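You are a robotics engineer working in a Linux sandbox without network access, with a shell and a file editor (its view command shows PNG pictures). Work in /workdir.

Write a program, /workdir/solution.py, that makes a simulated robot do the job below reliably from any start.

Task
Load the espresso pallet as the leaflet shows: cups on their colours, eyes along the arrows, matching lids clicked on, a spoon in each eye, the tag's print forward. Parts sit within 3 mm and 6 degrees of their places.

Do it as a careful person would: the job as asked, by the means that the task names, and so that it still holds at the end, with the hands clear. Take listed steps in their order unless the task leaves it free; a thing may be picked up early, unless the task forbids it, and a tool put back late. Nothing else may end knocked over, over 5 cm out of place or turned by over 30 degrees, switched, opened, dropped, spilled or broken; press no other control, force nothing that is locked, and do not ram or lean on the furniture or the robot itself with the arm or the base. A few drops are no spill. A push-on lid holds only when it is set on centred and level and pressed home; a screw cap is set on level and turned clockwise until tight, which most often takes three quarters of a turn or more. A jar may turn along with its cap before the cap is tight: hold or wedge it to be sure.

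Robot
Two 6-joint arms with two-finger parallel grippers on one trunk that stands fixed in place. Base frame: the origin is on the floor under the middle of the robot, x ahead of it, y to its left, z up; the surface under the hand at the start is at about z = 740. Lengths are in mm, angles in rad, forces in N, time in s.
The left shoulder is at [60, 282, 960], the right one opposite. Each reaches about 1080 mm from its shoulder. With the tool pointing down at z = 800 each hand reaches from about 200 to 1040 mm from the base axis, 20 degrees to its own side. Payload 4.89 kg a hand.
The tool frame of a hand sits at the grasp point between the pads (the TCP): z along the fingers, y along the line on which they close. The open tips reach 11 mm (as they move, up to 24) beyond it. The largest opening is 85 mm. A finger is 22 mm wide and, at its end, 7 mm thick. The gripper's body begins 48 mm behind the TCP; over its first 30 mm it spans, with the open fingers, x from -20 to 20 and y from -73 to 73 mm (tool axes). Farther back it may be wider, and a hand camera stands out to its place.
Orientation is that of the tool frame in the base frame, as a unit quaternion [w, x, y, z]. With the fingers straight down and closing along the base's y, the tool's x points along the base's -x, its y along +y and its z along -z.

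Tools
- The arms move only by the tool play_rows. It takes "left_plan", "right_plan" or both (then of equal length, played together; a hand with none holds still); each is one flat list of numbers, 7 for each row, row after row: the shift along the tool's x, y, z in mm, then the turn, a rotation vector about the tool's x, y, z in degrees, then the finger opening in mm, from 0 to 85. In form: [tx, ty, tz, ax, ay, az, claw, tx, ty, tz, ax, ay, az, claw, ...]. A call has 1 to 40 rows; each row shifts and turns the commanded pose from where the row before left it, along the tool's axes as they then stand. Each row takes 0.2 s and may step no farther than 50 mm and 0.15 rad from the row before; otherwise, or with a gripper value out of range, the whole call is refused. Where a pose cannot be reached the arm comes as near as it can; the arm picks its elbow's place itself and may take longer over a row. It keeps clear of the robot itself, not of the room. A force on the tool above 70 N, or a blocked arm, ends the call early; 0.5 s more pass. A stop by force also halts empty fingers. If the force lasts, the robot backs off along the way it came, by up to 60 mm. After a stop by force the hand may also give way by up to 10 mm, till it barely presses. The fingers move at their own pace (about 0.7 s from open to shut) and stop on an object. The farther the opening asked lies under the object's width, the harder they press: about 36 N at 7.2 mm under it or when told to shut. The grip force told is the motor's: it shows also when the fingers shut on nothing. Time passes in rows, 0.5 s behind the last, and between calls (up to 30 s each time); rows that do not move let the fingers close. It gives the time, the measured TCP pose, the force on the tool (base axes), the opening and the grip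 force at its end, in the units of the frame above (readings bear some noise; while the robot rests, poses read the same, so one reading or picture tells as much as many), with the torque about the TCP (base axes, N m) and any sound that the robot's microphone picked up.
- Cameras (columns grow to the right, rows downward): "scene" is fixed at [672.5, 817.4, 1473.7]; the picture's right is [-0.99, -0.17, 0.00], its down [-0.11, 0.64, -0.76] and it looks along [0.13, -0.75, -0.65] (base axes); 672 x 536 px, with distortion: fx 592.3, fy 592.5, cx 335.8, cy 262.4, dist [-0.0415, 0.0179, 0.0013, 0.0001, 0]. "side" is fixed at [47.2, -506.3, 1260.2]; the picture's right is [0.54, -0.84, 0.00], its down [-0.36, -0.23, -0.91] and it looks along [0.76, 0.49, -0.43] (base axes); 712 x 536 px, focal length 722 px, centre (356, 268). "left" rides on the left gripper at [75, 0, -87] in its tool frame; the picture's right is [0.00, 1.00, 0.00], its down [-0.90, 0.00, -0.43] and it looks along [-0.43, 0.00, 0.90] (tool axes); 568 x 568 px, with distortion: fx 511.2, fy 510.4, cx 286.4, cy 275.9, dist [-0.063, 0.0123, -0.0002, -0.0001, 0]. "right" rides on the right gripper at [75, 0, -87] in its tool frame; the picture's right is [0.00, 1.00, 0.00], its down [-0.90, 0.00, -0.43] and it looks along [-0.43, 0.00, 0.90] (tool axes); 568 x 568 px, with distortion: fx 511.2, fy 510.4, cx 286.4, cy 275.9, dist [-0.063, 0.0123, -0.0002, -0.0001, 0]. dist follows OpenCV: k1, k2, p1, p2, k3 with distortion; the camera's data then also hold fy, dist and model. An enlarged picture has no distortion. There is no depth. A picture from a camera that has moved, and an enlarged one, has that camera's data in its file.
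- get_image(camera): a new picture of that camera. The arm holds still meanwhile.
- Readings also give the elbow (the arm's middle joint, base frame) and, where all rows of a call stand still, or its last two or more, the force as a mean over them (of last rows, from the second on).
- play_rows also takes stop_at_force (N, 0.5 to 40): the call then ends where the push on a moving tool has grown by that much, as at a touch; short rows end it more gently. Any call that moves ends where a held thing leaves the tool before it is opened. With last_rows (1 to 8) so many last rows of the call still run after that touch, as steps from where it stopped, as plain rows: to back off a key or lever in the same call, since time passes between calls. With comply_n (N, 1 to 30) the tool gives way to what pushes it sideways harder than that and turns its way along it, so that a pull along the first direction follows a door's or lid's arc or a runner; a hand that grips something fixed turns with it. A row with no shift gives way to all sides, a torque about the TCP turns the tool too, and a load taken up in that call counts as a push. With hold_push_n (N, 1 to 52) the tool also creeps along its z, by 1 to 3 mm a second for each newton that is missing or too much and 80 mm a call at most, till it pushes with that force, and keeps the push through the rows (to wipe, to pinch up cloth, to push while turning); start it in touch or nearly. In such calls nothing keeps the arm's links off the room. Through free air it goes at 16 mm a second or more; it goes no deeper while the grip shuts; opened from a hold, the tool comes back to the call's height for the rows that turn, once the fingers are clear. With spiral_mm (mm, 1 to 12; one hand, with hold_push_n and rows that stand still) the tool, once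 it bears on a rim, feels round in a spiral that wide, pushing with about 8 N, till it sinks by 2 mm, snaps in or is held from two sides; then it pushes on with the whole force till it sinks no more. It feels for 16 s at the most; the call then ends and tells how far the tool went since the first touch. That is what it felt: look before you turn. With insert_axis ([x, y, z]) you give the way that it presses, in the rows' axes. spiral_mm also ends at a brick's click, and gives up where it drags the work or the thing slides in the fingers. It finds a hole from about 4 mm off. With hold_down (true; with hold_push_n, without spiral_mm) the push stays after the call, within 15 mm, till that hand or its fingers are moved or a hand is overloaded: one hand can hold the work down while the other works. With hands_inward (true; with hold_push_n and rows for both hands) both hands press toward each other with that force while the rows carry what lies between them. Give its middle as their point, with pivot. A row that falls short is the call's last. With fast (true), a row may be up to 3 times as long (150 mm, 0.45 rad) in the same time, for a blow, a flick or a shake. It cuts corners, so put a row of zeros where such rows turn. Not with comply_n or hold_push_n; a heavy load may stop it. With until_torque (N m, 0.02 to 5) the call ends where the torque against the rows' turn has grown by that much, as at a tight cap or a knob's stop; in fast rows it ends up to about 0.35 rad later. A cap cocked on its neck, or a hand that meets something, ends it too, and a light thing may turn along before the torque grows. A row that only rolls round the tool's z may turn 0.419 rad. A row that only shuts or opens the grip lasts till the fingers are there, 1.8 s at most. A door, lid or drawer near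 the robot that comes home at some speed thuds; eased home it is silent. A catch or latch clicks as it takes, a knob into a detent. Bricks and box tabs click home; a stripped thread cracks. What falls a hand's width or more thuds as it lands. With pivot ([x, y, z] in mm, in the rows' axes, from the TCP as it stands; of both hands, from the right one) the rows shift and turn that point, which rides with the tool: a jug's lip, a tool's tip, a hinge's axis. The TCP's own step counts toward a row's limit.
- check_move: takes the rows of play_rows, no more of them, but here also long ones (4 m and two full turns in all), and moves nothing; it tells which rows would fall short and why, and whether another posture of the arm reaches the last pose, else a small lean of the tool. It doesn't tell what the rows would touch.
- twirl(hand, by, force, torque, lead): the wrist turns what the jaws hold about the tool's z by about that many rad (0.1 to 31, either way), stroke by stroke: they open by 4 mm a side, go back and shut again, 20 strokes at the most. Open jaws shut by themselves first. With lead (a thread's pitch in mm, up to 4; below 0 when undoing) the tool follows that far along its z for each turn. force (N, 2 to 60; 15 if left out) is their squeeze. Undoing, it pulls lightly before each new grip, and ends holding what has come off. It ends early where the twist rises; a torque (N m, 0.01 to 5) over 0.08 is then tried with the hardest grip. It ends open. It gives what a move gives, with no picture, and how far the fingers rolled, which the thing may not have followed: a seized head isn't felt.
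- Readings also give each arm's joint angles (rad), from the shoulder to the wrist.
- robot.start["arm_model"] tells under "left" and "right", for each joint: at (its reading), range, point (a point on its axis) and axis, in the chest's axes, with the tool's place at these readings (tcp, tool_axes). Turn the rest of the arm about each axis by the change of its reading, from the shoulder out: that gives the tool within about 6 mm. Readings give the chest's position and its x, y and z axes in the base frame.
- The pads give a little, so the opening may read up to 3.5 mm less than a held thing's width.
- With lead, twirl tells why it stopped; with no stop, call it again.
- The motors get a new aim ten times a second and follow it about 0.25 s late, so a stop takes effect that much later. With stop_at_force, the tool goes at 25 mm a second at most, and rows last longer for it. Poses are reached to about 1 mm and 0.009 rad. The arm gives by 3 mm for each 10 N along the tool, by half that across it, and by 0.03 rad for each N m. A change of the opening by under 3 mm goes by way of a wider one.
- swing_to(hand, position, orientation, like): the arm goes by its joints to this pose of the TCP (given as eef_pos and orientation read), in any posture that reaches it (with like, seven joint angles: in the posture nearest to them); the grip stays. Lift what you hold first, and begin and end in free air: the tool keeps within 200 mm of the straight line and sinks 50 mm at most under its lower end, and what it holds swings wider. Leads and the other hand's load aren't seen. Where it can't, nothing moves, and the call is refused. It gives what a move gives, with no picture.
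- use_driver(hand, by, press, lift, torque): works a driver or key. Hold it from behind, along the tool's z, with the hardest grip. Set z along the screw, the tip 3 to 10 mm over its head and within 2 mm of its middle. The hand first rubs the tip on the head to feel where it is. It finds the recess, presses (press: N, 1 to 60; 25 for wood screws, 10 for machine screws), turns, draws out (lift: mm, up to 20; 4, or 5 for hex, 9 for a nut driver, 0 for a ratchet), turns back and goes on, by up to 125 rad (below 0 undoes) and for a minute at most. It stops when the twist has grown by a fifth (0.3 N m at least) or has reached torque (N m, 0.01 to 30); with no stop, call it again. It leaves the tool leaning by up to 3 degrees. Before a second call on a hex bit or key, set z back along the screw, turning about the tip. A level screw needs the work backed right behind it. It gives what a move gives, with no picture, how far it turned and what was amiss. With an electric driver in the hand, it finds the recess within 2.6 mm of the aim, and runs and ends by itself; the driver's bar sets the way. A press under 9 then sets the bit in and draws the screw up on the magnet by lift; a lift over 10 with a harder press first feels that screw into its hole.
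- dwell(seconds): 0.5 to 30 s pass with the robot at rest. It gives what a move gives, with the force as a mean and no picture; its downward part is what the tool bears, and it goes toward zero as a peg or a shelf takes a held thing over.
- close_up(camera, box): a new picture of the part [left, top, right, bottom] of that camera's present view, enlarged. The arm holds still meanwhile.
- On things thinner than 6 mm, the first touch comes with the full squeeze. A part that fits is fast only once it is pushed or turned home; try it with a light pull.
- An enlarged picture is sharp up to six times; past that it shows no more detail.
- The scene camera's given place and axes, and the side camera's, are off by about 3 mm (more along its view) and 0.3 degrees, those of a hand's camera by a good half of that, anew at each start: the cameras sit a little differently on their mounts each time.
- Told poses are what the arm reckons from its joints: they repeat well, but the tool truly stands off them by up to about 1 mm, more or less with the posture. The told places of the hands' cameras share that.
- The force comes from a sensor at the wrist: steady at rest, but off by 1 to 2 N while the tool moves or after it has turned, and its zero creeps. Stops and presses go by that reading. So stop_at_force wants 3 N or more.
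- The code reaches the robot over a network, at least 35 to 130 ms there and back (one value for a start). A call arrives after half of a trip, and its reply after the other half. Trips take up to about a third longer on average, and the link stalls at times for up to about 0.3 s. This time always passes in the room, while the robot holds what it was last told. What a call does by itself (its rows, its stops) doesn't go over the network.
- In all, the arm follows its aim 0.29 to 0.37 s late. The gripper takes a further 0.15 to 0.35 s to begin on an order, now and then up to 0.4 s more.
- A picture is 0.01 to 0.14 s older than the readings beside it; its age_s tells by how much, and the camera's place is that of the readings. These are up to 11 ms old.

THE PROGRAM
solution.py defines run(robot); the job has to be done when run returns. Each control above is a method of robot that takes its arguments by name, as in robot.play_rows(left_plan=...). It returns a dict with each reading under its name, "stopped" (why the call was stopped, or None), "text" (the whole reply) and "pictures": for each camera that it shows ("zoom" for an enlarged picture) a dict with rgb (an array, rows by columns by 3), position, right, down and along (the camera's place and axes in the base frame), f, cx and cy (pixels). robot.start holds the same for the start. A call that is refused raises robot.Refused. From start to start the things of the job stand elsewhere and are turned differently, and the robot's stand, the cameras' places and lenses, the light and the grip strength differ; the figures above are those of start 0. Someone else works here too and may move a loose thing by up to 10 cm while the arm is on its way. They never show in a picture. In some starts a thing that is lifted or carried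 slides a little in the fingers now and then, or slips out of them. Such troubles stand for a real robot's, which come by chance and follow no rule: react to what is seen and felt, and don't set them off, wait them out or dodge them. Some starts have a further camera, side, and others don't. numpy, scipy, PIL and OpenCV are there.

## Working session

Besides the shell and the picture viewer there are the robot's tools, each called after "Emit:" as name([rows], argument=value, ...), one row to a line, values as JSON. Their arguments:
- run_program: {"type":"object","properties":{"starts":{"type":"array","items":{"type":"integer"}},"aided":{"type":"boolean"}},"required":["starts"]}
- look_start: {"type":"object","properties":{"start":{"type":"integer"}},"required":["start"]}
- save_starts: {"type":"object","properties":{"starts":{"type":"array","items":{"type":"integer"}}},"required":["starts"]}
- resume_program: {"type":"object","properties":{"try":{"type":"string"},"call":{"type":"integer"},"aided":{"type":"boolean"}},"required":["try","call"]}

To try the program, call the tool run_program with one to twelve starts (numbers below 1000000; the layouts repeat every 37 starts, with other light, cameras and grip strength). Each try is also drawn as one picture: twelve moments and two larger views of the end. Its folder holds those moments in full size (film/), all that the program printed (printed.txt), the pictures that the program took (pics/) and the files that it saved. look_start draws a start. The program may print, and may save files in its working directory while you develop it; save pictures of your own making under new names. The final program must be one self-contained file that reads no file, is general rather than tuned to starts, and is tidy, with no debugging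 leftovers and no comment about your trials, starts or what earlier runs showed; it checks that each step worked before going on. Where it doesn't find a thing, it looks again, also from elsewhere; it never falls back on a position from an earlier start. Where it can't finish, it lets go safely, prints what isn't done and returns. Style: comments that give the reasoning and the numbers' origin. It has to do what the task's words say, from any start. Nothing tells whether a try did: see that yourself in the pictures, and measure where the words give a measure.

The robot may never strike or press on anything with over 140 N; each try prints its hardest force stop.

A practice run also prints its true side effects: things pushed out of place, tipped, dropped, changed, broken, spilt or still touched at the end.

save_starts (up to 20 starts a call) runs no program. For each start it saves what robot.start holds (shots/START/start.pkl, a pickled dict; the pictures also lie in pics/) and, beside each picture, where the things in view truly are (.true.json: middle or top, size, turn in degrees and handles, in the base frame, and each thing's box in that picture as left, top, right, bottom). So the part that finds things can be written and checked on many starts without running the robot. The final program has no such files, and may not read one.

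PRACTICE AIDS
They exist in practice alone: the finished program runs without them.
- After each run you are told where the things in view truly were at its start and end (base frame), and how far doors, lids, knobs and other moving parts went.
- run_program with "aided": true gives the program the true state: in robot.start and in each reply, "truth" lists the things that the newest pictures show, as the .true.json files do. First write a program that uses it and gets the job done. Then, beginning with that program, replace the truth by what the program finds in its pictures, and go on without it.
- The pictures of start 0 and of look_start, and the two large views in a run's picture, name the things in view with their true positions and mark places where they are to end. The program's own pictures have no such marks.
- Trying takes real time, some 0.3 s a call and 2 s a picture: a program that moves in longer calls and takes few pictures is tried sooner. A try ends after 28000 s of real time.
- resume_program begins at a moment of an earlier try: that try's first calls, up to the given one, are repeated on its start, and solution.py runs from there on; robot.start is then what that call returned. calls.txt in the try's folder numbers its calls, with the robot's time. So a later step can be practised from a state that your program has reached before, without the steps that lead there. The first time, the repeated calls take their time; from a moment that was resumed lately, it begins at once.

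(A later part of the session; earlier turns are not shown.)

```bash
cd /workdir && cat dev/p5_planning.py
```

```text
# ---------------------------------------------------------------- the arms

SIDES = {"left": 1, "right": -1}
SHOULDER = np.array([60.0, 420.0, 960.0])
UPPER_ARM, FOREARM, WRIST_OFFSET, WRIST_LINK, TOOL_LENGTH = 425.0, 392.0, 134.0, 100.0, 242.0


def arm_axes(side, azimuth, pitch):
    """The arm plane's outward direction, its inward normal, and the wrist link's direction."""
    c, s = np.cos(azimuth)[..., None], np.sin(azimuth)[..., None]
    out = c * X + s * Y
    pitch = np.asarray(pitch)[..., None]
    return out, side * (s * X - c * Y), np.cos(pitch) * out - np.sin(pitch) * Z


def posture(side, tools):
    """Azimuth, shoulder, elbow, wrist pitch, swing and roll for tool poses, with the elbow up."""
    x, z = tools[..., :3, 0], tools[..., :3, 2]
    wrist = tools[..., :3, 3] - TOOL_LENGTH * z - SHOULDER * (1, side, 1)
    span = np.maximum(length(wrist[..., :2]), WRIST_OFFSET)
    azimuth = np.arctan2(wrist[..., 1], wrist[..., 0]) + side * np.arcsin(WRIST_OFFSET / span)
    out, inward, _ = arm_axes(side, azimuth, 0)
    pitch = np.arctan2(-(z * out).sum(-1), -z[..., 2])
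    link = arm_axes(side, azimuth, pitch)[2]
    joint = wrist - WRIST_LINK * link
    far, high = (joint * out).sum(-1), joint[..., 2]
    bend = (far ** 2 + high ** 2 - UPPER_ARM ** 2 - FOREARM ** 2) / (2 * UPPER_ARM * FOREARM)
    elbow = np.arccos(np.clip(bend, -1, 1))
    shoulder = np.arctan2(far, high) - np.arctan2(FOREARM * np.sin(elbow),
                                                  UPPER_ARM + FOREARM * np.cos(elbow))
    swing = np.arccos(np.clip((z * inward).sum(-1), -1, 1))
    roll = np.arctan2((np.cross(x, link) * z).sum(-1), -(link * x).sum(-1))
    return np.stack([azimuth, shoulder, elbow, pitch, swing, roll], -1)


def skeleton(side, joints):
    """The tool pose of one posture, and balls (x, y, z, radius) over forearm and wrist."""
    azimuth, shoulder, elbow, pitch, swing, roll = joints
    out, inward, link = arm_axes(side, azimuth, pitch)
    bend = SHOULDER * (1, side, 1) + UPPER_ARM * (np.sin(shoulder) * out + np.cos(shoulder) * Z)
    end = bend + FOREARM * (np.sin(shoulder + elbow) * out + np.cos(shoulder + elbow) * Z)
    joint = end + WRIST_OFFSET * inward
    wrist = joint + WRIST_LINK * link
    z = np.cos(swing) * inward - np.sin(swing) * (np.sin(pitch) * out + np.cos(pitch) * Z)
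    x = -np.cos(roll) * link - np.sin(roll) * np.cross(z, link)
    centres = [bend, (bend + 3 * end) / 4, end, (end + joint) / 2, joint, joint - 30 * link, wrist]
    return (pose(wrist + TOOL_LENGTH * z, np.column_stack([x, np.cross(z, x), z])),
            np.column_stack([centres, np.full(len(centres), 62.0)]))


def strain(side, tools):
    """How awkward tool poses are for an arm; infinite near a joint's end or a singular pose."""
    azimuth, _, elbow, _, swing, roll = np.moveaxis(posture(side, tools), -1, 0)
    lean = np.degrees(np.arccos(np.clip(-tools[..., 2, 2], -1, 1)))
    # The roll ends at 3.05 rad, and with the elbow at 0.3 rad only 9 mm of reach are left.
    fine = ((elbow > 0.3) & (elbow < 2.6) & (np.abs(swing - np.pi / 2) < 1.1)
            & (np.abs(roll) < 2.95) & (np.abs(azimuth) < 1.3) & (lean < 56))
    cost = ((lean / 35) ** 2 + (np.maximum(0.65 - elbow, 0) / 0.3) ** 2 + 0.03 * roll ** 2
            + 0.3 * azimuth ** 2)
    return np.where(fine, cost, np.inf)


def raised(tool, height):
    return shift(0, 0, height) @ tool


def within_reach(side, tool):
    """The pose, drawn toward the shoulder as far as it takes to leave the elbow bent."""
    while (joints := posture(side, tool))[2] < 0.3:
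        tool = pose(-3 * arm_axes(side, joints[0], 0)[0] - 0.5 * Z) @ tool
    return tool


# ---------------------------------------------------------------- room to move

def surface_points(solid, spacing=7.0):
    if solid.radii:
        heights = np.linspace(solid.low[2], solid.high[2], 5)
        points = np.vstack([circle(solid.radius(z), z, 20) for z in heights])
    else:
        points = grid(*(np.linspace(a, b, int(np.ceil((b - a) / spacing)) + 1)
                        for a, b in zip(solid.low, solid.high)))
    return apply(solid.frame, points)


def as_balls(points, radius=0.0):
    return np.column_stack([points, np.full(len(points), radius)])


@functools.lru_cache(None)
def hand_balls(opening):
    """The hand as balls in the tool frame: fingers, links, palm, body, cable box and camera."""
    fingers = [surface_points(solid, spacing)
               for solid, spacing in zip(finger_solids(opening), (8, 10, 17) * 2)]
    return np.vstack([as_balls(np.vstack(fingers)),
                      as_balls(grid([0], np.linspace(-52, 52, 7), [-68, -88]), 22),
                      as_balls(grid([0], [0], [-110, -140, -170, -200]), 44),
                      [(-36, 0, -101, 28), (52, 0, -108, 20), (80, 0, -99, 28)]])


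def placed(frame, balls):
    return np.column_stack([apply(frame, balls[:, :3]), balls[:, 3]])


def arm_balls(side, tool, opening, load=None):
    """The whole arm's balls in the base frame; load holds more of them in the tool frame."""
    balls = hand_balls(round(opening))
    balls = balls if load is None else np.vstack([balls, load])
    return np.vstack([placed(tool, balls), skeleton(side, posture(side, tool))[1]])


def as_solids(balls, tool, opening):
    """A hand or a whole arm as an obstacle to the other."""
    return ([Ball(*ball) for ball in balls if ball[3] > 0]
            + [solid.at(tool) for solid in finger_solids(opening)])


def clearance(balls, solids, enough=25.0):
    """The least gap between balls and solids, up to enough."""
    least = enough
    for solid in solids:
        near = balls[length(balls[:, :3] - solid.centre) - balls[:, 3] < solid.reach + least]
        if len(near):
            least = min(least, (solid.distance(near[:, :3]) - near[:, 3]).min())
    return least


def route(side, start, end, opening, load, solids, floor, via=()):
    """Tool poses from start to end: straight up, across by the joints, straight down.

    The way across is the lowest that clears the solids and keeps everything above floor. Points
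    in via bend it sideways.
    """
    near = length((end - start)[:2, 3]) < 25 and length(rotation_vector(inv(start) @ end)) < 0.3
    corners = np.array([start[:3, 3], *via, end[:3, 3]])[:, :2]
    run = np.concatenate([[0], np.cumsum(length(np.diff(corners, axis=0)))])
    best = 3, None
    for level in min(start[2, 3], end[2, 3]) + np.arange(0, 330, 15):
        a, b = (posture(side, within_reach(side, raised(tool, max(level - tool[2, 3], 0))))
                for tool in (start, end))
        # Every other pose becomes a row, which may be 50 mm and 0.15 rad long.
        rows = int(max(np.hypot(run[-1], (end - start)[2, 3]) / 40, np.abs(b - a).max() / 0.12)) + 1
        shares = np.linspace(0, 1, 2 * rows + 1)
        way = np.array([skeleton(side, a + share * (b - a))[0] for share in shares])
        if len(via):
            way[1:-1, :2, 3] = np.transpose([np.interp(shares[1:-1] * run[-1], run, values)
                                             for values in corners.T])
        way = [within_reach(side, tool) for tool in way]
        balls = np.vstack([arm_balls(side, tool, opening, load) for tool in way])
        gap = clearance(balls, solids)
        if near and gap > 2:
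            return [end, end]
        gap = min(gap, (balls[:, 2] - balls[:, 3]).min() - floor)
        if gap > best[0]:
            # The arm lags and would cut the corners, so it waits a row at each.
            best = gap, way[:1] + way[::2] + way[-1:] + [end]
        if gap >= 14:
            break
    return best[1]


def viewpoints(side, target, distance, pitch, aside=0):
    """Tool poses that look at a point, the best first; aside walks round it, in degrees."""
    way = target - SHOULDER * (1, side, 1)
    azimuth = np.degrees(np.arctan2(way[1], way[0]))
    # The fingers fill the picture's lower corners, so the target goes 4 degrees above its middle.
    sight = inv(CAMERA @ turn(X, 4) @ shift(0, 0, distance))
    options = [(more + abs(round_) / 2, turn(Z, azimuth + aside + round_) @ turn(Y, -pitch - more))
               for more in range(0, 50, 5) for round_ in (0, -20, 20, -40, 40)]
    tools = [pose(target) @ rotation @ DOWN @ pose(rotation=CAMERA[:3, :3])
             @ turn(X, 4) @ sight for _, rotation in sorted(options, key=lambda pair: pair[0])]
    return [tool for tool in tools if strain(side, tool) < 4]


# ---------------------------------------------------------------- grips

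# Grips are approached from this far above, which also draws a spoon out of its 44 mm holder.
HOVER = 54.0
# The lid leaves the fingers no room to take a spoon all the way: it slides the last bit alone.
DROP = {"spoon": 17.0}
Grip = collections.namedtuple("Grip", "tool width opening cost")
Move = collections.namedtuple("Move", "hand grip end final")


def pinch(azimuth, pitch, top, depth, width, opening, cost=0.0):
    """A grip across a part's axis at height top, whose pads reach at most depth below that.

    The hand is pitched about the line on which it closes. The contact then moves toward the
    pad's lower corner, so as to stay 7 mm or more inside both of the edges that meet there.
    """
    c, s = np.cos(np.radians(pitch)), abs(np.sin(np.radians(pitch)))
    if abs(pitch) <= 60:
        from_side = min(11, max(11 - 4 * abs(pitch) / 45, depth / (c + s)))
        from_tip = (depth - from_side * s) / c
    else:
        from_side, from_tip = min(depth, 11), 11
    contact = shift(np.sign(pitch) * (11 - from_side), 0, tip_depth(width) - from_tip)
    tool = turn(Z, azimuth) @ shift(0, 0, top) @ turn(Y, -pitch) @ DOWN @ inv(contact)
    return Grip(tool, width, opening, cost)


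def both_ways(*pitches):
    return (0,) + pitches + tuple(-pitch for pitch in pitches)


GRIPS = {
    # By the rim: 9 mm deep passes over the eye, 16 mm deep leaves more room for error. The steep
    # pitches are for a cup that lies on its side.
    "cup": [pinch(azimuth, pitch, CUP_HEIGHT, depth, 2 * CUP_RIM, 72, cost)
            for azimuth in ALL_ROUND for depth, cost in ((16, 0), (9.2, 0.6))
            for pitch in both_ways(10, 20, 30, 38, 45, 68, 83, 98, 113)],
    # By the skirt, with the pads 1.5 mm over the lid's lower edge, or more where it leans.
    "lid": [pinch(azimuth, pitch, LID_SKIRT, depth, 2 * LID_RADIUS, 76, cost)
            for azimuth in ALL_ROUND for depth, cost in ((9, 0), (7, 0.8))
            for pitch in both_ways(8, 16, 24, 32, 40)],
    "spoon": [pinch(azimuth, pitch, 70, 21.5, 4.8, 20)
              for azimuth in (0, 180) for pitch in both_ways(5, 10, 15, 20, 25, 30, 35, 40)],
    "tag": [pinch(azimuth, pitch, 36, 20, 50, 66)
            for azimuth in (0, 180) for pitch in both_ways(10, 20, 30, 40)]}


def crowding(bench, part, frame, hand, grip, obstacles, least=2.4):
    """The cost of how near a grip and its approach come to things; infinite if they may touch."""
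    shut, opened = (arm_balls(SIDES[hand], frame @ grip.tool, opening)
                    for opening in (grip.width, grip.opening))
    if clearance(np.vstack([shut, opened]), bench.floors, 1) < least / 3:
        return np.inf
    balls = np.vstack([shut] + [opened + (0, 0, height, 0) for height in (0, 10, 22, 36, HOVER)])
    if part.kind == "cup":
        # An eye that hasn't been seen may be anywhere round the band.
        eye = [EYE, EYE_NECK] if part.eye_seen else [cone((42, EYE_TOP), (45, 45))]
        obstacles = obstacles + [solid.at(frame) for solid in eye]
    gap = clearance(balls, obstacles, 9)
    return np.inf if gap < least else ((9 - gap) / 5) ** 2


def cheapest_way(costs, goal_count):
    """The (place, choice) pairs of the cheapest way from place 0 to a goal, in up to four moves.

    costs holds what each choice of hand and grip costs at each place: start, goals, stops.
    """
    places = np.arange(len(costs))
    to_go = np.where((places > 0) & (places <= goal_count), 0, np.inf)
    stages, best, least = [], None, np.inf
    # One more move counts as much as two rather awkward grips.
    while len(stages) < 4 and least > 4 * (len(stages) + 1):
        ends = costs + to_go[:, None]
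        totals = costs + ends.min(0) + 4
        stages.append((totals.argmin(1), ends.argmin(0)))
        if totals[0].min() < least:
            best, least = list(stages), totals[0].min()
        to_go = np.where(places > goal_count, totals.min(1), np.inf)
    way, place = [], 0
    for choice_at, end_of in reversed(best or []):
        choice = choice_at[place]
        way += [(place, choice), (end_of[choice], choice)]
        place = end_of[choice]
    return way


def plan_move(bench, part, start, held=None):
    """The first move on a part's way from start to its place, or None if there is no way.

    A part that is held, by the hand and the grip given, keeps those for this move.
    Reach is worked out for every choice at once. Room is slow to work out, so that is done only
    for the way that leads so far, and what is untested counts for more as the search goes on.
    """
    choices = [held] * bool(held) + [(hand, grip) for hand in SIDES for grip in GRIPS[part.kind]]
    goals, stops = bench.goals(part), bench.stops(part, start)
    frames = np.array([start] + [raised(goal, DROP.get(part.kind, 0)) for goal in goals] + stops)
    tools = frames[:, None] @ np.array([grip.tool for _, grip in choices])
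    sides = np.array([SIDES[hand] for hand, _ in choices])
    costs = np.tile([float(grip.cost) for _, grip in choices], (len(frames), 1))
    for side in SIDES.values():
        some = tools[:, sides == side]
        costs[:, sides == side] += np.maximum(strain(side, some), strain(side, raised(some, HOVER)))
    untested, surcharge, obstacles = np.isfinite(costs), 0.0, bench.obstacles(part)
    if held:
        costs[0], costs[0, 0], untested[0] = np.inf, 0, False
    while way := cheapest_way(costs + surcharge * untested, len(goals)):
        if not any(untested[pair] for pair in way):
            place, choice = way[1]
            return Move(*choices[choice], frames[place], len(way) == 2)
        for place, choice in (pair for pair in way if untested[pair]):
            costs[place, choice] += crowding(bench, part, frames[place], *choices[choice], obstacles)
            untested[place, choice] = False
            if np.isinf(costs[place, choice]):
                break
        else:
            surcharge += 0.03
    return None


# ---------------------------------------------------------------- taking up what has fallen

# Grips on a fallen part: where the pads' middle goes, the line they close on, the width and the
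# cost. The cheap ones leave the part's top to the other hand; the rest only get it into the open.
FloorGrip = collections.namedtuple("FloorGrip", "point axis width cost")
FLOOR_GRIPS = {
    "spoon": [FloorGrip(z * Z, X, 6, cost) for z, cost in ((29, 0), (21, 0.5), (10, 1))]
    + [FloorGrip(57 * Z, X, 19, 4), FloorGrip(35 * Z, Z, 70, 5)],
    "tag": [FloorGrip(z * Z, Y, 50, cost) for z, cost in ((0, 0), (-5, 1), (18, 4), (38, 4.5))]
    + [FloorGrip(18 * Z + y * Y, Z, 36, 4.5) for y in (0, -25, 25)]}


def floor_grip(bench, part, where, yaw, pitch):
    """A grip from above on a fallen part, with the tips down on what it lies on."""
    point, line = apply(part.frame, where.point), part.frame[:3, :3] @ where.axis
    if part.kind == "spoon" and where.axis is X:
        line = np.cross(Z, part.frame[:3, 2])
    opening, tip = where.width + 11, tip_depth(where.width)
    tool = (pose(point) @ turn(Z, np.degrees(np.arctan2(-line[0], line[1])) + yaw)
            @ turn(Y, -pitch) @ DOWN @ shift(-7 * np.sign(pitch), 0, -tip))
    corners = apply(tool, grid([-11, 11], [-opening / 2 - 7, opening / 2 + 7], [tip]))
    rise = max((bench.level(corners) + 1 - corners[:, 2]).max(), -16)
    cost = where.cost + abs(pitch) / 8 + 0.5 * (yaw % 180 > 0)
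    # Two pictures give the part's height to about 5 mm. Tips any higher would close over it.
    if rise > 9 or abs(unit(line)[2]) > 0.5:
        cost = np.inf
    return Grip(inv(part.frame) @ raised(tool, rise), where.width, opening, cost)


def plan_floor_grip(bench, part):
    """The best hand for a floor grip with the grip's place, yaw and pitch; None if none has room."""
    best, obstacles = (np.inf, None), bench.obstacles(part)
    for where in FLOOR_GRIPS[part.kind]:
        # The closing pads turn a thin handle that lies askew between them.
        for yaw in (0, 180, 12, 192, -12, 168) if where.width < 10 else (0, 180):
            for pitch in both_ways(15, 30):
                grip = floor_grip(bench, part, where, yaw, pitch)
                tool = part.frame @ grip.tool
                for hand, side in SIDES.items():
                    cost = grip.cost + max(strain(side, tool), strain(side, raised(tool, HOVER)))
                    if cost < best[0]:
                        cost += crowding(bench, part, part.frame, hand, grip, obstacles)
                        best = min(best, (cost, (hand, where, yaw, pitch)), key=lambda pair: pair[0])
    return best[1]


def squared(tool, point, axis):
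    """A grip as the closing pads leave it: centred on a point and along an axis of the part."""
    turned = tool @ turn(X, -90)
    way = axis if axis @ tool[:3, 1] > 0 else -axis
    tool = aligned(turned, way, apply(inv(turned), point)) @ turn(X, 90)
    return tool @ shift(0, apply(inv(tool), point)[1], 0)


# How far back along its fingers a hand waits before a hand-over and withdraws after it.
STAND_OFF = 120.0


def backed(tool, distance):
    return tool @ shift(0, 0, -distance)


def hands_clear(grip, other):
    """Whether two grips on one part leave each other room, also while the hands come and go."""
    balls = np.vstack([placed(backed(other.tool, back), hand_balls(other.opening)) for back in (0, 30, 60)])
    tools = [backed(grip.tool, back) for back in (0, 30, 60)]
    return all(clearance(balls, as_solids(placed(tool, hand_balls(grip.opening)), tool, grip.opening)) > 2
               for tool in tools)


def plan_meeting(bench, part, hand, grip):
    """Where a hand best passes a part to the other: its tool pose and the other's grip, or None.

    Neither hand can point sideways, so they lean 45 degrees each and form a V.
    """
    side, options = SIDES[hand], []
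    # Over open board, should the part fall again.
    places = np.vstack([grid([-130], np.arange(-100, 151, 50), [125]), grid([-50, 0], [-200, 200], [125])])
    vees = np.array([bench.pallet @ pose(place) @ turn(Z, yaw) @ turn(Y, -pitch)
                     for place in places for yaw in range(-45, 46, 15) for pitch in (0, 15)])
    for other in GRIPS[part.kind]:
        mine, theirs = grip.tool[:3, 2], other.tool[:3, 2]
        if theirs[2] < -0.999 and 60 < angle(mine, theirs) < 110 and hands_clear(grip, other):
            up, left = -unit(mine + theirs), side * unit(theirs - mine)
            frames = vees @ inv(pose(MIDDLES[part.kind], np.column_stack([np.cross(left, up), left, up])))
            costs = sum(strain(side, backed(frames @ grip.tool, back))
                        + strain(-side, backed(frames @ other.tool, back)) for back in (0, STAND_OFF))
            options += [(cost, frame, other) for cost, frame in zip(costs, frames) if np.isfinite(cost)]
    for _, frame, other in sorted(options, key=lambda option: option[0]):
        balls = np.vstack([arm_balls(whose, backed(frame @ hold.tool, back), hold.opening)
                           for whose, hold in ((side, grip), (-side, other)) for back in (0, STAND_OFF)])
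        if clearance(balls, bench.obstacles(part) + bench.floors) > 20:
            return frame @ grip.tool, other
    return None
```

```bash
cd /workdir && sed -n 1,330p dev/p6_acting.py
```

```text
# ---------------------------------------------------------------- moving an arm

class Setback(Exception):
    """A step didn't work; the part is looked at again and the step is repeated."""


class Arm:
    """One arm with its camera. aim is the commanded pose, from which all rows are counted."""

    def __init__(self, robot, hand):
        self.robot, self.hand, self.side = robot, hand, SIDES[hand]
        self.reading, self.claw = robot.start, 85.0
        self.aim = self.measured()
        self.mount = camera_mount(robot.start["pictures"][hand])
        self.rest = shift(350, 290 * self.side, 1040) @ DOWN
        self.part = self.grip = None
        self.snapped = False

    def measured(self):
        w, x, y, z = self.reading[self.hand + "_orientation"]
        return pose(self.reading[self.hand + "_eef_pos"],
                    Rotation.from_quat([x, y, z, w]).as_matrix())

    def resting(self):
        return length((self.aim - self.rest)[:3, 3]) < 30

    def width(self):
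        return self.reading[self.hand + "_width"]

    def holds(self):
        """Whether the part is between the fingers; the pads may give by 3.5 mm."""
        return self.part is not None and (
            max(self.grip.width - 3.6, 0.8) < self.width() < self.grip.width + 2.5)

    def play(self, tools, claw=None, step=46.0, **options):
        """Go through these poses in rows of at most step mm. Tells whether a touch ended it."""
        self.claw = self.claw if claw is None else claw
        poses = [self.aim]
        for tool in tools:
            last, change = poses[-1], inv(poses[-1]) @ tool
            count = int(max(length(change[:3, 3]) / step, length(rotation_vector(change)) / 0.145))
            poses += [blend(last, tool, (k + 1) / (count + 1)) for k in range(count + 1)]
        for first in range(0, len(poses) - 1, 40):
            batch = poses[first:first + 41]
            changes = [inv(a) @ b for a, b in zip(batch, batch[1:])]
            rows = [float(value) for change in changes for value in (
                *change[:3, 3], *np.degrees(rotation_vector(change)), self.claw)]
            self.reading = self.robot.play_rows(**{self.hand + "_plan": rows}, **options)
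            self.aim = batch[-1]
            self.snapped |= "snap" in self.reading.get("heard", "")
            if why := self.reading["stopped"]:
                self.aim = self.measured()
                if "as much as was asked" not in why:
                    raise Setback(why)
                # After a touch the aim lies on the row's line, as far along as the tool got.
                way = unit(batch[-1][:3, 3] - batch[0][:3, 3])
                self.aim = pose(way * (way @ (self.aim - batch[0])[:3, 3])) @ batch[0]
                return True
        return False

    def lag(self):
        """What to add to an aim: friction keeps the joints up to 3 mm behind, alike nearby."""
        return self.aim @ inv(self.measured())

    def reach(self, tool):
        """Go to a pose nearby, in free air, to within 0.3 mm."""
        for _ in range(3):
            self.play([self.lag() @ tool], step=15)
            if length(apply(inv(tool) @ self.measured(), 50 * Z) - 50 * Z) < 0.3:
                break

    def lower(self, tool, force, slowly=5.0):
        """Go on down to a pose, the last mm slowly, till a touch. Gives the height that is left."""
        above = self.measured()[2, 3] - tool[2, 3]
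        heights = np.concatenate([np.arange(above - 4.5, slowly, -4.5), np.arange(slowly, -0.1, -1)])
        self.play([self.lag() @ raised(tool, height) for height in heights[heights < max(above, 0.5)]],
                  stop_at_force=force)
        return self.measured()[2, 3] - tool[2, 3]

    def wrench(self):
        return np.array([self.reading[self.hand + name]
                         for name in ("_wrist_force", "_wrist_torque")], float)

    def set_claw(self, claw):
        self.play([self.aim], claw)

    def look(self, point=None, size=None):
        """A new picture; with a point, an enlarged one of size mm round it."""
        if point is None:
            picture = self.robot.get_image(camera=self.hand)["pictures"][self.hand]
        else:
            lens = self.robot.start["pictures"][self.hand]
            p = apply(inv(self.aim @ CAMERA), point)
            half, side = lens["f"] * size / 2 / p[2], len(lens["rgb"])
            centre = np.clip(lens["f"] * p[:2] / p[2] + (lens["cx"], lens["cy"]), half, side - half)
            box = [int(value) for value in np.clip([*(centre - half), *(centre + half)], 0, side)]
            picture = self.robot.close_up(camera=self.hand, box=box)["pictures"]["zoom"]
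        return View(picture, min(self.width(), 85), self.mount)


# ---------------------------------------------------------------- the job

# Where to look for cups and lids, in the pallet's frame: the usual places first.
SURVEY = [(-105, 240), (95, 310), (-105, -240), (95, -310), (-130, 0), (-80, 430), (-80, -430),
          (220, 400), (220, -400), (110, 90), (110, -90)]


FALL_SURVEY = [(-140, 0), (-120, 220), (-120, -220), (50, 170), (50, -170), (150, 0), (0, 380), (0, -380)]


class Job:
    def __init__(self, robot):
        self.arms = {hand: Arm(robot, hand) for hand in SIDES}
        self.bench = None

    # ---- getting about

    def other(self, arm):
        return self.arms["right" if arm.hand == "left" else "left"]

    def travel(self, arm, tool, claw=None, meet=False):
        """Take a hand to a pose by a free way. The other goes to its rest, unless they meet."""
        other = self.other(arm)
        if not meet and tool is not arm.rest and not other.resting():
            self.travel(other, other.rest)
        solids = as_solids(arm_balls(other.side, other.aim, other.claw), other.aim, other.claw)
        if self.bench:
            solids += self.bench.obstacles(arm.part) + self.bench.floors
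        load = arm.part and as_balls(apply(inv(arm.grip.tool), skin(arm.part.kind)))
        opening = arm.grip.width if arm.part else max(arm.width(), claw or 0)
        # Spoons aren't carried over the loaded cups, since no hand fits down between those.
        spoon = arm.part and arm.part.kind == "spoon"
        via = self.bench.way_round(arm.aim[:3, 3], tool[:3, 3]) if spoon else ()
        # A cup on the board is 70 mm tall. Staying above that also clears one that has been moved.
        way = route(arm.side, arm.aim, tool, min(opening, 85), load, solids,
                    PLATE_HEIGHT + TABLE_TOP + 70, via)
        if way is None:
            raise Setback("there is no free way for the hand")
        arm.play(way, claw)
        if length((arm.measured() - tool)[:3, 3]) > 7:
            arm.aim = arm.measured()
            raise Setback("the hand fell short of its pose")

    def view_of(self, point, distance, pitch, aside=0):
        """Look at a point with the arm that is better placed for it."""
        solids = self.bench.obstacles() + self.bench.floors if self.bench else []
        # An arm that is out already keeps the work up to 60 mm across the middle.
        for arm in sorted(self.arms.values(), key=lambda arm: 120 * arm.resting() - arm.side * point[1]):
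            for tool in viewpoints(arm.side, point, distance, pitch, aside):
                if clearance(arm_balls(arm.side, tool, 85), solids) > 20:
                    self.travel(arm, tool, 85)
                    return arm.look()
        raise Setback("the place can't be looked at")

    # ---- finding

    def find_bench(self):
        for x, y in ((850, 0), (750, 250), (750, -250), (1000, 200), (1000, -200), (650, 0)):
            pallet = find_pallet(self.view_of(np.array([x, y, PLATE_HEIGHT]), 620, 12))
            if pallet is not None:
                break
        else:
            raise Setback("the pallet isn't to be seen")
        bench = Bench(pallet)
        for aside in (0, 15, -15):
            view = self.view_of(apply(pallet, (250, 0, 70)), 700, 32, aside)
            bench.leaflet = find_leaflet(view, bench)
            if bench.leaflet is not None:
                break
        else:
            raise Setback("the leaflet's stand isn't to be seen")
        self.bench = bench
        closer = find_pallet(self.view_of(apply(pallet, (-15, 0, 0)), 330, 0))
        self.bench = Bench(pallet if closer is None else closer)
        self.bench.leaflet = bench.leaflet

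    def search(self, first=()):
        """Look for all cups and lids whose places are unknown: at the first places, then all over."""
        bench = self.bench
        best = {part: 0.33 for part in bench.parts if part.kind in ATTITUDES and part.frame is None}
        places = [*first, *(apply(bench.pallet, (x, y, 0)) for x, y in SURVEY)]
        for aside in (0, 35, -35):
            for place in places:
                # True finds score 0.4 to 0.95, the cloths and half-hidden parts less than 0.5.
                if all(sure > (0.52 if aside == 0 else 0.33) for sure in best.values()):
                    return
                view = self.view_of(place, 480, 18, aside)
                for colour in {part.colour for part in best}:
                    for sure, part, frame in spot(view, bench, colour):
                        if sure > best.get(part, 1):
                            best[part], part.frame, part.eye_seen = sure, frame, False

    def search_fallen(self, part):
        """Look for a spoon or the tag: where it was lost, then farther off and from other sides."""
        bench = self.bench
        places = sorted((apply(bench.pallet, (x, y, 0)) for x, y in FALL_SURVEY),
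                        key=lambda place: length(place - part.last))
        looks = [(part.last, 0, 0), (part.last, 30, 50), (part.last, 30, -50)] + [
            (place, pitch, aside) for pitch, aside in ((0, 0), (30, 50), (30, -50)) for place in places]
        for place, pitch, aside in looks:
            view = self.view_of(place, 320, pitch, aside)
            # True finds score 0.3 to 0.9 and shadows up to 0.35, so a second picture decides.
            sure, frame = spot_fallen(view, bench, part, place + grid([0, -90, 90], [0, -90, 90], [0]))
            finds = [(sure, frame, view.eye)]
            # It may also just have dropped into a slot.
            for slot in bench.goals(part) + bench.stops(part, None):
                frame, share = refit(view, part, slot, [1, 1, 0.5, 1, 1, 2], 2, bench.obstacles(part))
                finds.append((share - 0.42, frame, None))
            for sure, frame, eye in sorted(finds, key=lambda find: -find[0])[:2]:
                if sure > 0.27:
                    part.frame, part.seen_from = frame, eye
                    aside = best_side(bench, part, view.eye)
                    if self.track(self.view_of(part.middle(), 220, 30, aside), part):
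                        return

    def track(self, view, part):
        """Bring a part's pose up to date from a near picture. Tells whether it is still there."""
        bench, others = self.bench, self.bench.obstacles(part)
        if part.seen_from is not None:
            share, frame = refind_fallen(view, bench, part)
            part.seen_from = view.eye
            if part.kind == "tag" and share > 0:
                frame = read_tag(view, frame)
        elif part.kind in FALLEN:
            frame, share = refit(view, part, part.frame, [1.5, 1.5, 0.5, 1, 1, 2], 3, others)
        elif bench.gap_below(part.kind, part.frame) > 5:
            frame, share = refit(view, part, part.frame, [2, 2, 1.5, 3, 3, 3], 4, others)
        else:
            frame, share = settle(view, bench, part, part.frame, others)
        if share < 0.42 and part.kind in ATTITUDES:
            finds = [find for find in spot(view, bench, part.colour) if find[1] is part]
            share, _, frame = max(finds, key=lambda find: find[0], default=(0, None, None))
            part.eye_seen = False
        # In its slot a spoon or the tag is near dark edges, which half of any outline finds.
        if share < (0.35 if part.kind in ATTITUDES else 0.55 if part.seen_from is None else 0.26):
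            part.last, part.frame = part.middle(), None
            return False
        if part.kind == "cup":
            turned, seen = turn_to_eye(view, frame, others)
            if seen or not part.eye_seen:
                frame, part.eye_seen = turned, seen
        part.frame = frame
        return True

    def inspect(self, view, part):
        """Look at a part that was just put down, and measure it against what it sits in."""
        bench = self.bench
        if not self.track(view, part):
            raise Setback("it isn't where it was put")
        if part.kind in ("cup", "tag"):
            seat, seen = bench.pallet, fit_pallet(view, bench, bench.loose_solids())
        else:
            cup, lid = bench.cups[part.colour], bench.lids[part.colour]
            seat = cup.frame
            seen, _ = fit_lidded(view, cup, lid, bench.obstacles(cup, lid))
        part.frame = seat @ inv(seen) @ part.frame

    def locate(self, part):
        """Make sure that a part's pose is known, and for a cup try to see its eye."""
        if part.frame is None and part.kind in FALLEN:
            self.search_fallen(part)
        elif part.frame is None:
            self.search([] if part.last is None else [part.last])
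        for aside in (0, 60):
            if part.frame is not None and part.kind == "cup" and not part.eye_seen:
                self.track(self.view_of(part.middle(), 230, 0, aside), part)
        if part.frame is None:
            raise Setback("it isn't to be seen")

    # ---- picking and placing

    def plan(self, part):
        # A spoon has 17 degrees of play in its holder, so the fingers may twist it a little.
        for twist in (0, 11, -11) if part.kind == "spoon" else (0,):
            start = part.frame @ turn(Z, twist)
            if move := plan_move(self.bench, part, start):
                return move, turn(Z, twist)
        raise Setback("no grip leads to its place")

    def pick(self, part):
        """Take a part, after a last look from right above it. Gives the planned move."""
        move, twist = self.plan(part)
        arm, grip, planned = self.arms[move.hand], move.grip, part.frame
        self.travel(arm, raised(planned @ twist @ grip.tool, HOVER), grip.opening)
        if not self.track(arm.look(), part):
            raise Setback("it is no longer where it was")
        frame = part.frame @ twist
        tool, change = frame @ grip.tool, inv(planned) @ part.frame
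        if (length(change[:3, 3]) > 12 or length(rotation_vector(change)) > 0.2
                or posture(arm.side, tool)[2] < 0.2 or np.isinf(crowding(
                    self.bench, part, frame, arm.hand, grip, self.bench.obstacles(part), 1))):
            raise Setback("it lies otherwise than it seemed")
        arm.play([arm.lag() @ raised(tool, HOVER - 14)])
        if arm.lower(tool, 6, slowly=2) > 2.5:
            raise Setback("the fingers met something")
        arm.set_claw(0)
        self.lift(arm, part, grip)
        return move

    def lift(self, arm, part, grip, step=(0, 0, 0)):
        """Check that the shut fingers hold the part, and that they still do once it is lifted."""
        frame, arm.part, arm.grip = part.frame, part, grip
        part.last, part.frame = part.middle(), None
        if not arm.holds():
            raise Setback("the fingers missed it")
        arm.play([pose(step) @ raised(arm.aim, height) for height in (2, HOVER)[not any(step):]], step=20)
        if not arm.holds():
            part.frame = frame
            raise Setback("it slipped out as it was lifted")
        part.seen_from = None

    def pick_up(self, part):
        """Take up a fallen spoon or tag. It is only 2 to 3 mm thick, so the tips feel for the floor."""
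        bench = self.bench
        choice = plan_floor_grip(bench, part)
        if choice is None:
            raise Setback("the fingers have no room where it lies")
        arm, where, grip = self.arms[choice[0]], choice[1], floor_grip(bench, part, *choice[1:])
        planned = part.frame @ grip.tool
        self.travel(arm, raised(planned, HOVER), grip.opening)
        if not self.track(arm.look(), part):
            raise Setback("it is no longer where it was")
        grip = floor_grip(bench, part, *choice[1:])
        tool = part.frame @ grip.tool
        change = inv(planned) @ tool
        if (length(change[:3, 3]) > 15 or length(rotation_vector(change)) > 0.25 or np.isinf(
                grip.cost + crowding(bench, part, part.frame, arm.hand, grip, bench.obstacles(part), 1))):
            raise Setback("it lies otherwise than it seemed")
        arm.play([arm.lag() @ raised(tool, height) for height in (HOVER - 14, 18)], step=20)
```

```bash
cd /workdir && sed -n 331,600p dev/p6_acting.py; cat dev/debug.py
```

```text
        # The tips move forward as they close.
        closing = tip_depth(grip.width) - tip_depth(grip.opening)
        if arm.lower(raised(tool, -4 - closing), 3, slowly=7) > 8:
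            raise Setback("the fingers met something")
        # Tips that hit so low an edge at full speed may ride up on it.
        arm.play([raised(arm.aim, closing - 1)], grip.width + 3)
        arm.set_claw(0)
        # A spoon that lies on its edge is less than half as wide.
        on_edge = part.kind == "spoon" and 0.8 < arm.width() < 0.5 * grip.width
        tool = squared(inv(part.frame) @ arm.measured(), where.point, Y if on_edge else where.axis)
        self.lift(arm, part, grip._replace(tool=tool, width=round(arm.width()) if on_edge else grip.width),
                  bench.way_out(part))

    def hand_over(self, giver):
        """Pass a part to the other hand, which takes it by its top as it would take it standing."""
        part, taker = giver.part, self.other(giver)
        self.measure_hold(giver.look(), giver)
        plan = plan_meeting(self.bench, part, giver.hand, giver.grip)
        if plan is None:
            return self.set_aside(giver)
        tool, grip = plan
        self.travel(giver, tool)
        held = giver.measured() @ inv(giver.grip.tool)
        self.travel(taker, backed(held @ grip.tool, STAND_OFF), grip.opening, meet=True)
        try:
            taker.play([backed(held @ grip.tool, 45)], step=25)
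            view = taker.look(apply(held, MIDDLES[part.kind]), 100)
            frame, share = see_offered(view, part, giver.measured(), giver.grip)
            giver.grip = giver.grip._replace(tool=inv(frame) @ giver.measured())
            grip = min((other for other in GRIPS[part.kind]),
                       key=lambda other: length(rotation_vector(inv(view.tool) @ frame @ other.tool)))
            if share < 0.4 or not hands_clear(giver.grip, grip):
                raise Setback("it isn't held out as it seemed")
            taker.reach(backed(frame @ grip.tool, 30))
            if taker.play([taker.lag() @ frame @ grip.tool], step=4, stop_at_force=5):
                raise Setback("the other hand met something")
            taker.set_claw(0)
            taker.part, taker.grip = part, grip
            if not taker.holds():
                taker.part = None
                raise Setback("the other hand missed it")
            giver.part = None
        finally:
            empty = taker if giver.part else giver
            empty.set_claw(empty.grip.opening if empty is giver else grip.opening)
            empty.play([backed(empty.aim, STAND_OFF)], step=20)

    def measure_hold(self, view, arm):
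        """See how the part really sits between the fingers. The pads centre it across them."""
        part, held = arm.part, view.tool @ inv(arm.grip.tool)
        doubt = {"cup": [3, 0.6, 2, 2, 5, 2], "lid": [3, 0.4, 2, 1, 4, 1],
                 "spoon": [0.6, 0.3, 0.3, 0.7, 0.7, 0], "tag": [1.5, 0.3, 1.5, 0.7, 3, 2]}[part.kind]
        if abs(arm.grip.tool[2, 2]) < 0.7 and part.kind in FALLEN:
            doubt = [3, 0.3, 2, 2, 3, 1]
        frame, share = refit(view, part, held, doubt, 3.5, axes=view.tool)
        if share < 0.6:
            # It may have slid: search farther.
            slid = refit(view, part, held, np.multiply(doubt, [3, 1, 4, 1, 3, 1]), 10, axes=view.tool)
            frame, share = slid if slid[1] > share + 0.08 else (frame, share)
        if part.kind == "cup":
            turned, seen = turn_to_eye(view, frame, ())
            if seen:
                frame, part.eye_seen = turned, True
        arm.grip = arm.grip._replace(tool=inv(frame) @ view.tool)
        return part.solids(frame)

    def aim_at_goal(self, view, part, held):
        """The shift that takes a part's place to where this view, which shows the part, has it."""
        bench = self.bench
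        if part.kind in ("cup", "tag"):
            return fit_pallet(view, bench, bench.loose_solids() + held) @ inv(bench.pallet)
        cup, lid = bench.cups[part.colour], bench.lids[part.colour]
        others = bench.obstacles(cup, lid) + held
        if part.kind == "spoon":
            frame, seen = fit_lidded(view, cup, lid, others)
            found, share, _ = fit(view, eye_outline, frame, [0.4, 0.4, 0, 0, 0, 1], 0.8,
                                  own=SHAPES["cup"], others=others + lid.solids())
            return (found if seen else frame) @ inv(cup.frame)
        frame, share = refit(view, cup, cup.frame, [1.5, 1.5, 0, 0, 0, 0], 3, others)
        return frame @ inv(cup.frame) if share > 0.4 else np.eye(4)

    def aim_at(self, view, part, move, held):
        if move.final:
            return self.aim_at_goal(view, part, held) @ move.end
        if part.kind != "spoon":
            return move.end
        found, share, _ = fit(view, holder_outline, move.end, [1.5, 1.5, 0.5, 0, 0, 0.3], 2,
                              others=held + self.bench.loose_solids())
        return found if share > 0.5 else move.end

    def carry(self, arm, move):
        """Bring the held part over the end of its move. Gives that end as it is seen from there."""
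        part = arm.part
        self.travel(arm, raised(move.end @ arm.grip.tool, HOVER - 10))
        view = arm.look()
        end = self.aim_at(view, part, move, self.measure_hold(view, arm))
        tool = end @ arm.grip.tool
        _, _, elbow, _, _, roll = posture(arm.side, tool)
        if (length(rotation_vector(inv(arm.aim) @ tool)) > 0.2 or elbow < 0.2 or abs(roll) > 3.03
                or np.isinf(crowding(self.bench, part, end, arm.hand, arm.grip,
                                     self.bench.obstacles(part), 0))):
            raise Setback("it sits otherwise in the hand than it seemed")
        return end

    def put_down(self, arm, end):
        """Lower a cup or lid till it all but stands; pressed down, it would twist as it is let go."""
        tool = raised(end @ arm.grip.tool, 0.5)
        arm.play([arm.lag() @ raised(tool, 24)])
        left = arm.lower(tool, 4, slowly=4)
        if left > 5:
            arm.play([raised(tool, HOVER - 10)])
            raise Setback("it met something on its way down")
        if arm.reading["stopped"]:
            arm.play([raised(arm.aim, 1.2)])

    def press_lid(self, arm, end):
        """Set the lid on its cup and press till it clicks.

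        It rests 2 mm above its seat and clicks at about 11 N; from 25 N on it would slide in the
        fingers. If it is 1 mm or more off the middle, its skirt lands on the rim, 8 mm up.
        """
        tool = end @ arm.grip.tool
        arm.play([arm.lag() @ raised(tool, 18)])
        arm.snapped = False
        arm.lower(raised(tool, 2), 3, slowly=8)
        zero = arm.wrench()
        for _ in range(16):
            arm.play([raised(arm.aim, -3.5)], step=1.8)
            force, torque = arm.wrench() - zero
            above = arm.measured()[2, 3] - tool[2, 3]
            if arm.snapped:
                arm.part.clicked = True
                arm.play([raised(arm.aim, arm.measured()[2, 3] - arm.aim[2, 3])])
                return
            if force[2] > 21 or above < -5:
                break
            if force[2] > 3 and above > 5:
                # The torque tells on which side it has landed; that is the way to the middle.
                contact = arm.measured()[:3, 3] + 1000 * np.cross(force, torque) / (force @ force)
                way = unit((contact - end[:3, 3])[:2])
                lifted = raised(arm.aim, above + 3 + tool[2, 3] - arm.aim[2, 3])
                arm.play([lifted, shift(*way, 0) @ lifted])
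        arm.play([raised(tool, HOVER - 10)], step=10)
        raise Setback("it didn't click")

    def insert(self, arm, move, end):
        """Thread a spoon or the tag into its slot, aiming anew from just above the mouth."""
        part = arm.part
        depth = SLOT.high[2] if part.kind == "tag" else SPOON_HANG - move.final * DROP["spoon"]
        # A cup would tip under a push on its eye; the other slots are firm and may rub a little.
        force = 3 if part.kind == "spoon" and move.final else 7
        # The tag's black edge doesn't show against the slot's mouth, so it is looked at higher up.
        rise = depth + (6 if part.kind == "spoon" else 26)
        for _ in range(4):
            arm.play([arm.lag() @ raised(end @ arm.grip.tool, rise + more) for more in (6, 0)], step=15)
            view = arm.look(end[:3, 3] + (rise + 6) * Z, 100)
            held = self.measure_hold(view, arm)
            end = self.aim_at(view, part, move, held)
            tool = end @ arm.grip.tool
            arm.reach(raised(tool, depth + 3))
            if arm.lower(raised(tool, depth - 5), force, slowly=9) < 1.5:
                if arm.lower(tool, force + 4, slowly=1) < depth / 3:
                    return end
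        raise Setback("it doesn't go into its slot")

    def release(self, arm, end):
        part, opening = arm.part, arm.grip.opening
        arm.part = None
        part.frame = end
        arm.set_claw(opening if part.kind != "spoon" else 12)
        arm.play([raised(arm.aim, HOVER)], step=15)

    def set_aside(self, arm):
        """Put the held part down on a free spot, turned as it is."""
        part, frame = arm.part, arm.aim @ inv(arm.grip.tool)
        ends = [self.bench.set_down(part.kind, pose(spot - frame[:3, 3]) @ frame)
                for spot in self.bench.free_spots(part)]
        if not ends:
            raise Setback("there is no free spot for it")
        end = min(ends, key=lambda end: strain(arm.side, end @ arm.grip.tool))
        self.travel(arm, raised(end @ arm.grip.tool, HOVER - 10))
        self.put_down(arm, end)
        self.release(arm, end)
        if part.kind in FALLEN:
            part.last, part.frame = part.middle(), None

    def advance(self, part):
        """Make one move with a part, to its place or to a stop on the way, and look at it."""
        arm = next((arm for arm in self.arms.values() if arm.part), None)
        if arm is None:
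            self.locate(part)
            if self.in_place(part):
                return
            if part.kind in FALLEN and tilt(part.frame) > 35:
                return self.pick_up(part)
            move = self.pick(part)
            arm = self.arms[move.hand]
        elif arm.part is not part:
            return self.set_aside(arm)
        else:
            move = plan_move(self.bench, part, arm.aim @ inv(arm.grip.tool), (arm.hand, arm.grip))
            if move is None:
                return self.hand_over(arm)
        end = self.carry(arm, move)
        if part.kind in ("spoon", "tag"):
            end = raised(self.insert(arm, move, end), -move.final * DROP.get(part.kind, 0))
        elif part.kind == "lid" and move.final:
            self.press_lid(arm, end)
        else:
            self.put_down(arm, end)
        self.release(arm, end)
        arm.set_claw(70)
        self.inspect(arm.look(), part)

    def in_place(self, part):
        """Whether it was last seen in its place, with a margin on the task's 3 mm and 6 degrees."""
        far, turned = self.bench.misfit(part)
        if part.kind == "cup":
            return far < 2.2 and turned < 3 and part.eye_seen
        return far < 3 and turned < 6 and (part.clicked or part.kind != "lid")

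    def recover(self):
        """After a setback: let go of nothing, and lift the hands clear of the work."""
        for arm in self.arms.values():
            if arm.part and not arm.holds():
                part, arm.part = arm.part, None
                part.last, part.eye_seen = apply(arm.aim, (0, 0, 0)) * (1, 1, 0) + PLATE_HEIGHT * Z, False
                arm.set_claw(arm.grip.opening)
            if arm.aim[2, 3] < PLATE_HEIGHT + 110:
                arm.play([within_reach(arm.side, raised(arm.aim, 40))], step=15)

    def load(self, part):
        for _ in range(14):
            if self.in_place(part):
                return
            try:
                self.advance(part)
            except Setback as why:
                print(f"{part}: {why}")
                self.recover()
        raise Setback(f"the {part} isn't in its place")

    def steps(self):
        cups, lids = self.bench.cups, self.bench.lids
        return [parts[colour] for row in (("blue", "orange"), ("red", "yellow"))
                for parts in (cups, lids) for colour in row] + self.bench.spoons + [self.bench.tag]

    def do(self):
        self.find_bench()
        self.search()
        for part in self.steps():
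            self.load(part)


def run(robot):
    job = Job(robot)
    try:
        job.do()
    except Setback as why:
        print(f"Not done: {why}")
    for arm in job.arms.values():
        job.travel(arm, arm.rest)


# ================================================================ DEBUG (development only)
import pickle, time, traceback
np.set_printoptions(precision=1, suppress=True, linewidth=200)
LOG = open("log.txt", "w")
STATE = {"call": 0, "t": 0.0, "truth": [], "ctx": [], "views": []}
def note(*a):
    LOG.write(f"[{STATE['call']:3d} {STATE['t']:5.1f}] " + " ".join(str(x) for x in a) + "\n"); LOG.flush()
def brief(f):
    return "None" if f is None else f"{f[:3, 3]} h{heading(f):.1f} T{tilt(f):.1f}"
class Spy:
    def __init__(self, robot):
        self._r, self.start, self.Refused = robot, robot.start, robot.Refused
    def __getattr__(self, name):
        def call(**k):
            rep = getattr(self._r, name)(**k)
            STATE["call"] += 1; STATE["t"] = rep.get("t", STATE["t"])
            if "truth" in rep and rep.get("pictures"): STATE["truth"] = rep["truth"]
            if name == "play_rows":
                h = "left" if "left_plan" in k else "right"
                rows = np.array(k[h + "_plan"]).reshape(-1, 7)
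                opts = {a: b for a, b in k.items() if not a.endswith("_plan")}
                note("   play", h[0], len(rows), "claw", rows[-1, 6], opts or "", "->", np.array(rep[h + "_eef_pos"]), "Tq", np.array(rep[h + "_wrist_torque"]) * 100, "w", rep[h + "_width"], "F", np.array(rep[h + "_wrist_force"]), (rep["stopped"] or "")[:110], ("HEARD " + rep["heard"]) if "heard" in rep else "")
            return rep
        return call
TN = {"cup": "espresso cup", "lid": "espresso lid", "spoon": "tasting spoon", "tag": "batch tag"}
def versus(kind, f):
    if f is None: return ""
    c = apply(f, (9, 0, 31) if kind == "cup" else MIDDLES[kind])
    ts = [t for t in STATE["truth"] if t["name"] == TN[kind]]
    if not ts: return ""
    t = min(ts, key=lambda t: length(np.array(t["centre"]) - c))
    off = {"cup": 0, "lid": 0, "spoon": 90, "tag": 90}[kind]
    return f"| err {c - t['centre']} yaw {(heading(f) - t['yaw'] - off + 180) % 360 - 180:.1f} trueT {t['tilt']}"
def wrap(cls, name, after=None, before=None):
    old = getattr(cls, name)
    def new(self, *a, **k):
        if before: before(self, *a, **k)
        r = old(self, *a, **k)
        if after: after(self, r, *a, **k)
        return r
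    setattr(cls, name, new)
def looked(self, view, *a, **k):
    view.call = STATE["call"]
    b = STATE["job"].bench
    STATE["views"].append(dict(call=STATE["call"], hand=self.hand, opening=min(self.width(), 85), mount=self.mount, zoom=bool(a), truth=STATE["truth"], held=self.part and (str(self.part), self.grip),
        bench=b and dict(pallet=b.pallet, leaflet=b.leaflet, parts={str(p): dict(vars(p)) for p in b.parts})))
    if self.part: STATE["views"][-1]["held"] = (str(self.part), tuple(self.grip))
    pickle.dump(STATE["views"], open("views.pkl", "wb"))
wrap(Arm, "look", looked)
wrap(Job, "__init__", lambda s, r, *a: (STATE.update(job=s), note("mounts", [x.mount[:3, 3] for x in s.arms.values()])))
wrap(Job, "find_bench", lambda s, r: note("pallet", brief(s.bench.pallet), "leaflet", brief(s.bench.leaflet)))
wrap(Job, "search", lambda s, r, *a: note("searched; missing", [str(p) for p in s.bench.parts if p.frame is None]))
wrap(Job, "track", lambda s, r, v, p: note("track", p, r, brief(p.frame), "eye" if p.eye_seen else "", "share %.2f" % STATE.get("share", 0), versus(p.kind, p.frame), "misfit", np.array(s.bench.misfit(p)) if s.bench.misfit(p)[0] < 20 else ""))
wrap(Job, "plan", lambda s, r, p: note("PLAN", p, r[0].hand, "final" if r[0].final else "stop", brief(r[0].end), "lean %.0f/%.0f" % (180 - tilt(p.frame @ r[0].grip.tool), 180 - tilt(r[0].end @ r[0].grip.tool)), "cost", r[0].grip.cost))
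def held_after(s, r, v, arm):
    f = v.tool @ inv(arm.grip.tool); d = inv(v.tool) @ f @ STATE["grip0"]
    m = np.array(MIDDLES[arm.part.kind]); mv = apply(inv(arm.grip.tool), m) - apply(inv(STATE["grip0"]), m)
    note("hold", arm.part, "moved", mv, np.degrees(rotation_vector(d)), "share %.2f" % STATE.get("share", 0), versus(arm.part.kind, f))
wrap(Job, "measure_hold", held_after, lambda s, v, arm: STATE.update(grip0=arm.grip.tool))
wrap(Job, "aim_at_goal", lambda s, r, v, p, h: note("goal", p, "shift", apply(r, s.bench.goals(p)[0][:3, 3]) - s.bench.goals(p)[0][:3, 3], "turn %.1f" % heading(r), versus("cup", r @ s.bench.cups[p.colour].frame) if p.kind in ("lid", "spoon") else ""))
wrap(Job, "inspect", lambda s, r, v, p: note("INSPECT", p, np.array(s.bench.misfit(p)), "ok" if s.in_place(p) else "NOT OK"))
wrap(Arm, "lower", lambda s, r, t, *a, **k: note("   lowered: off", (s.measured() - t)[:3, 3], "lag before", STATE["lag"]), lambda s, *a, **k: STATE.update(lag=(s.measured() - s.aim)[:3, 3]))
wrap(Job, "hand_over", lambda s, r, a: note("HANDED", s.other(a).part, "w", s.other(a).width()))
def spy_on(name, show):
    old = globals()[name]
    def new(*a, **k):
        t0 = time.process_time(); r = old(*a, **k); note(name, show(r, *a), "cpu %.1f" % (time.process_time() - t0)); return r
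    globals()[name] = new
spy_on("spot_fallen", lambda r, v, b, p, pts: f"{p} {r[0]:.2f} {brief(r[1])} {versus(p.kind, r[1])}")
spy_on("refind_fallen", lambda r, v, b, p: f"{p} {r[0]:.2f} {brief(r[1])} {versus(p.kind, r[1])}")
spy_on("plan_floor_grip", lambda r, *a: r and (r[0], *r[1], *r[2:]))
spy_on("plan_meeting", lambda r, *a: r and brief(r[0]))
spy_on("see_offered", lambda r, v, p, t, g: f"share {r[1]:.2f} moved {brief(g.tool @ inv(t) @ r[0])} {versus(p.kind, r[0])}")
_refit = refit
def refit(*a, **k):
    r = _refit(*a, **k); STATE["share"] = r[1]; return r
_print = print
def print(*a):
    note("PRINT", *a); _print(f"[{STATE['call']}]", *[str(x)[:90] for x in a])
_load = Job.load
STATES = []
def snapshot(job):
    b = job.bench
    STATES.append(dict(call=STATE["call"], mounts={h: a.mount for h, a in job.arms.items()}, pallet=b.pallet, leaflet=b.leaflet, parts={str(p): dict(vars(p)) for p in b.parts}))
    pickle.dump(STATES, open("states.pkl", "wb"))
wrap(Job, "recover", lambda s, r, *a: snapshot(s))
def load(self, part):
    snapshot(self); note("LOAD", part)
    try:
        if part.kind in ("lid", "spoon") and not self.in_place(self.bench.cups[part.colour]): return
        _load(self, part)
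    except Setback as why:
        print("FAILED", why)
        for arm in self.arms.values():
            if arm.part:
                arm.part = None; arm.set_claw(85)
Job.load = load
_run = run
def run(robot):
    try:
        _run(Spy(robot))
    except Exception:
        note(traceback.format_exc()); raise
    finally:
        _print("calls", STATE["call"], "t", STATE["t"], "cpu", round(time.process_time()))
```

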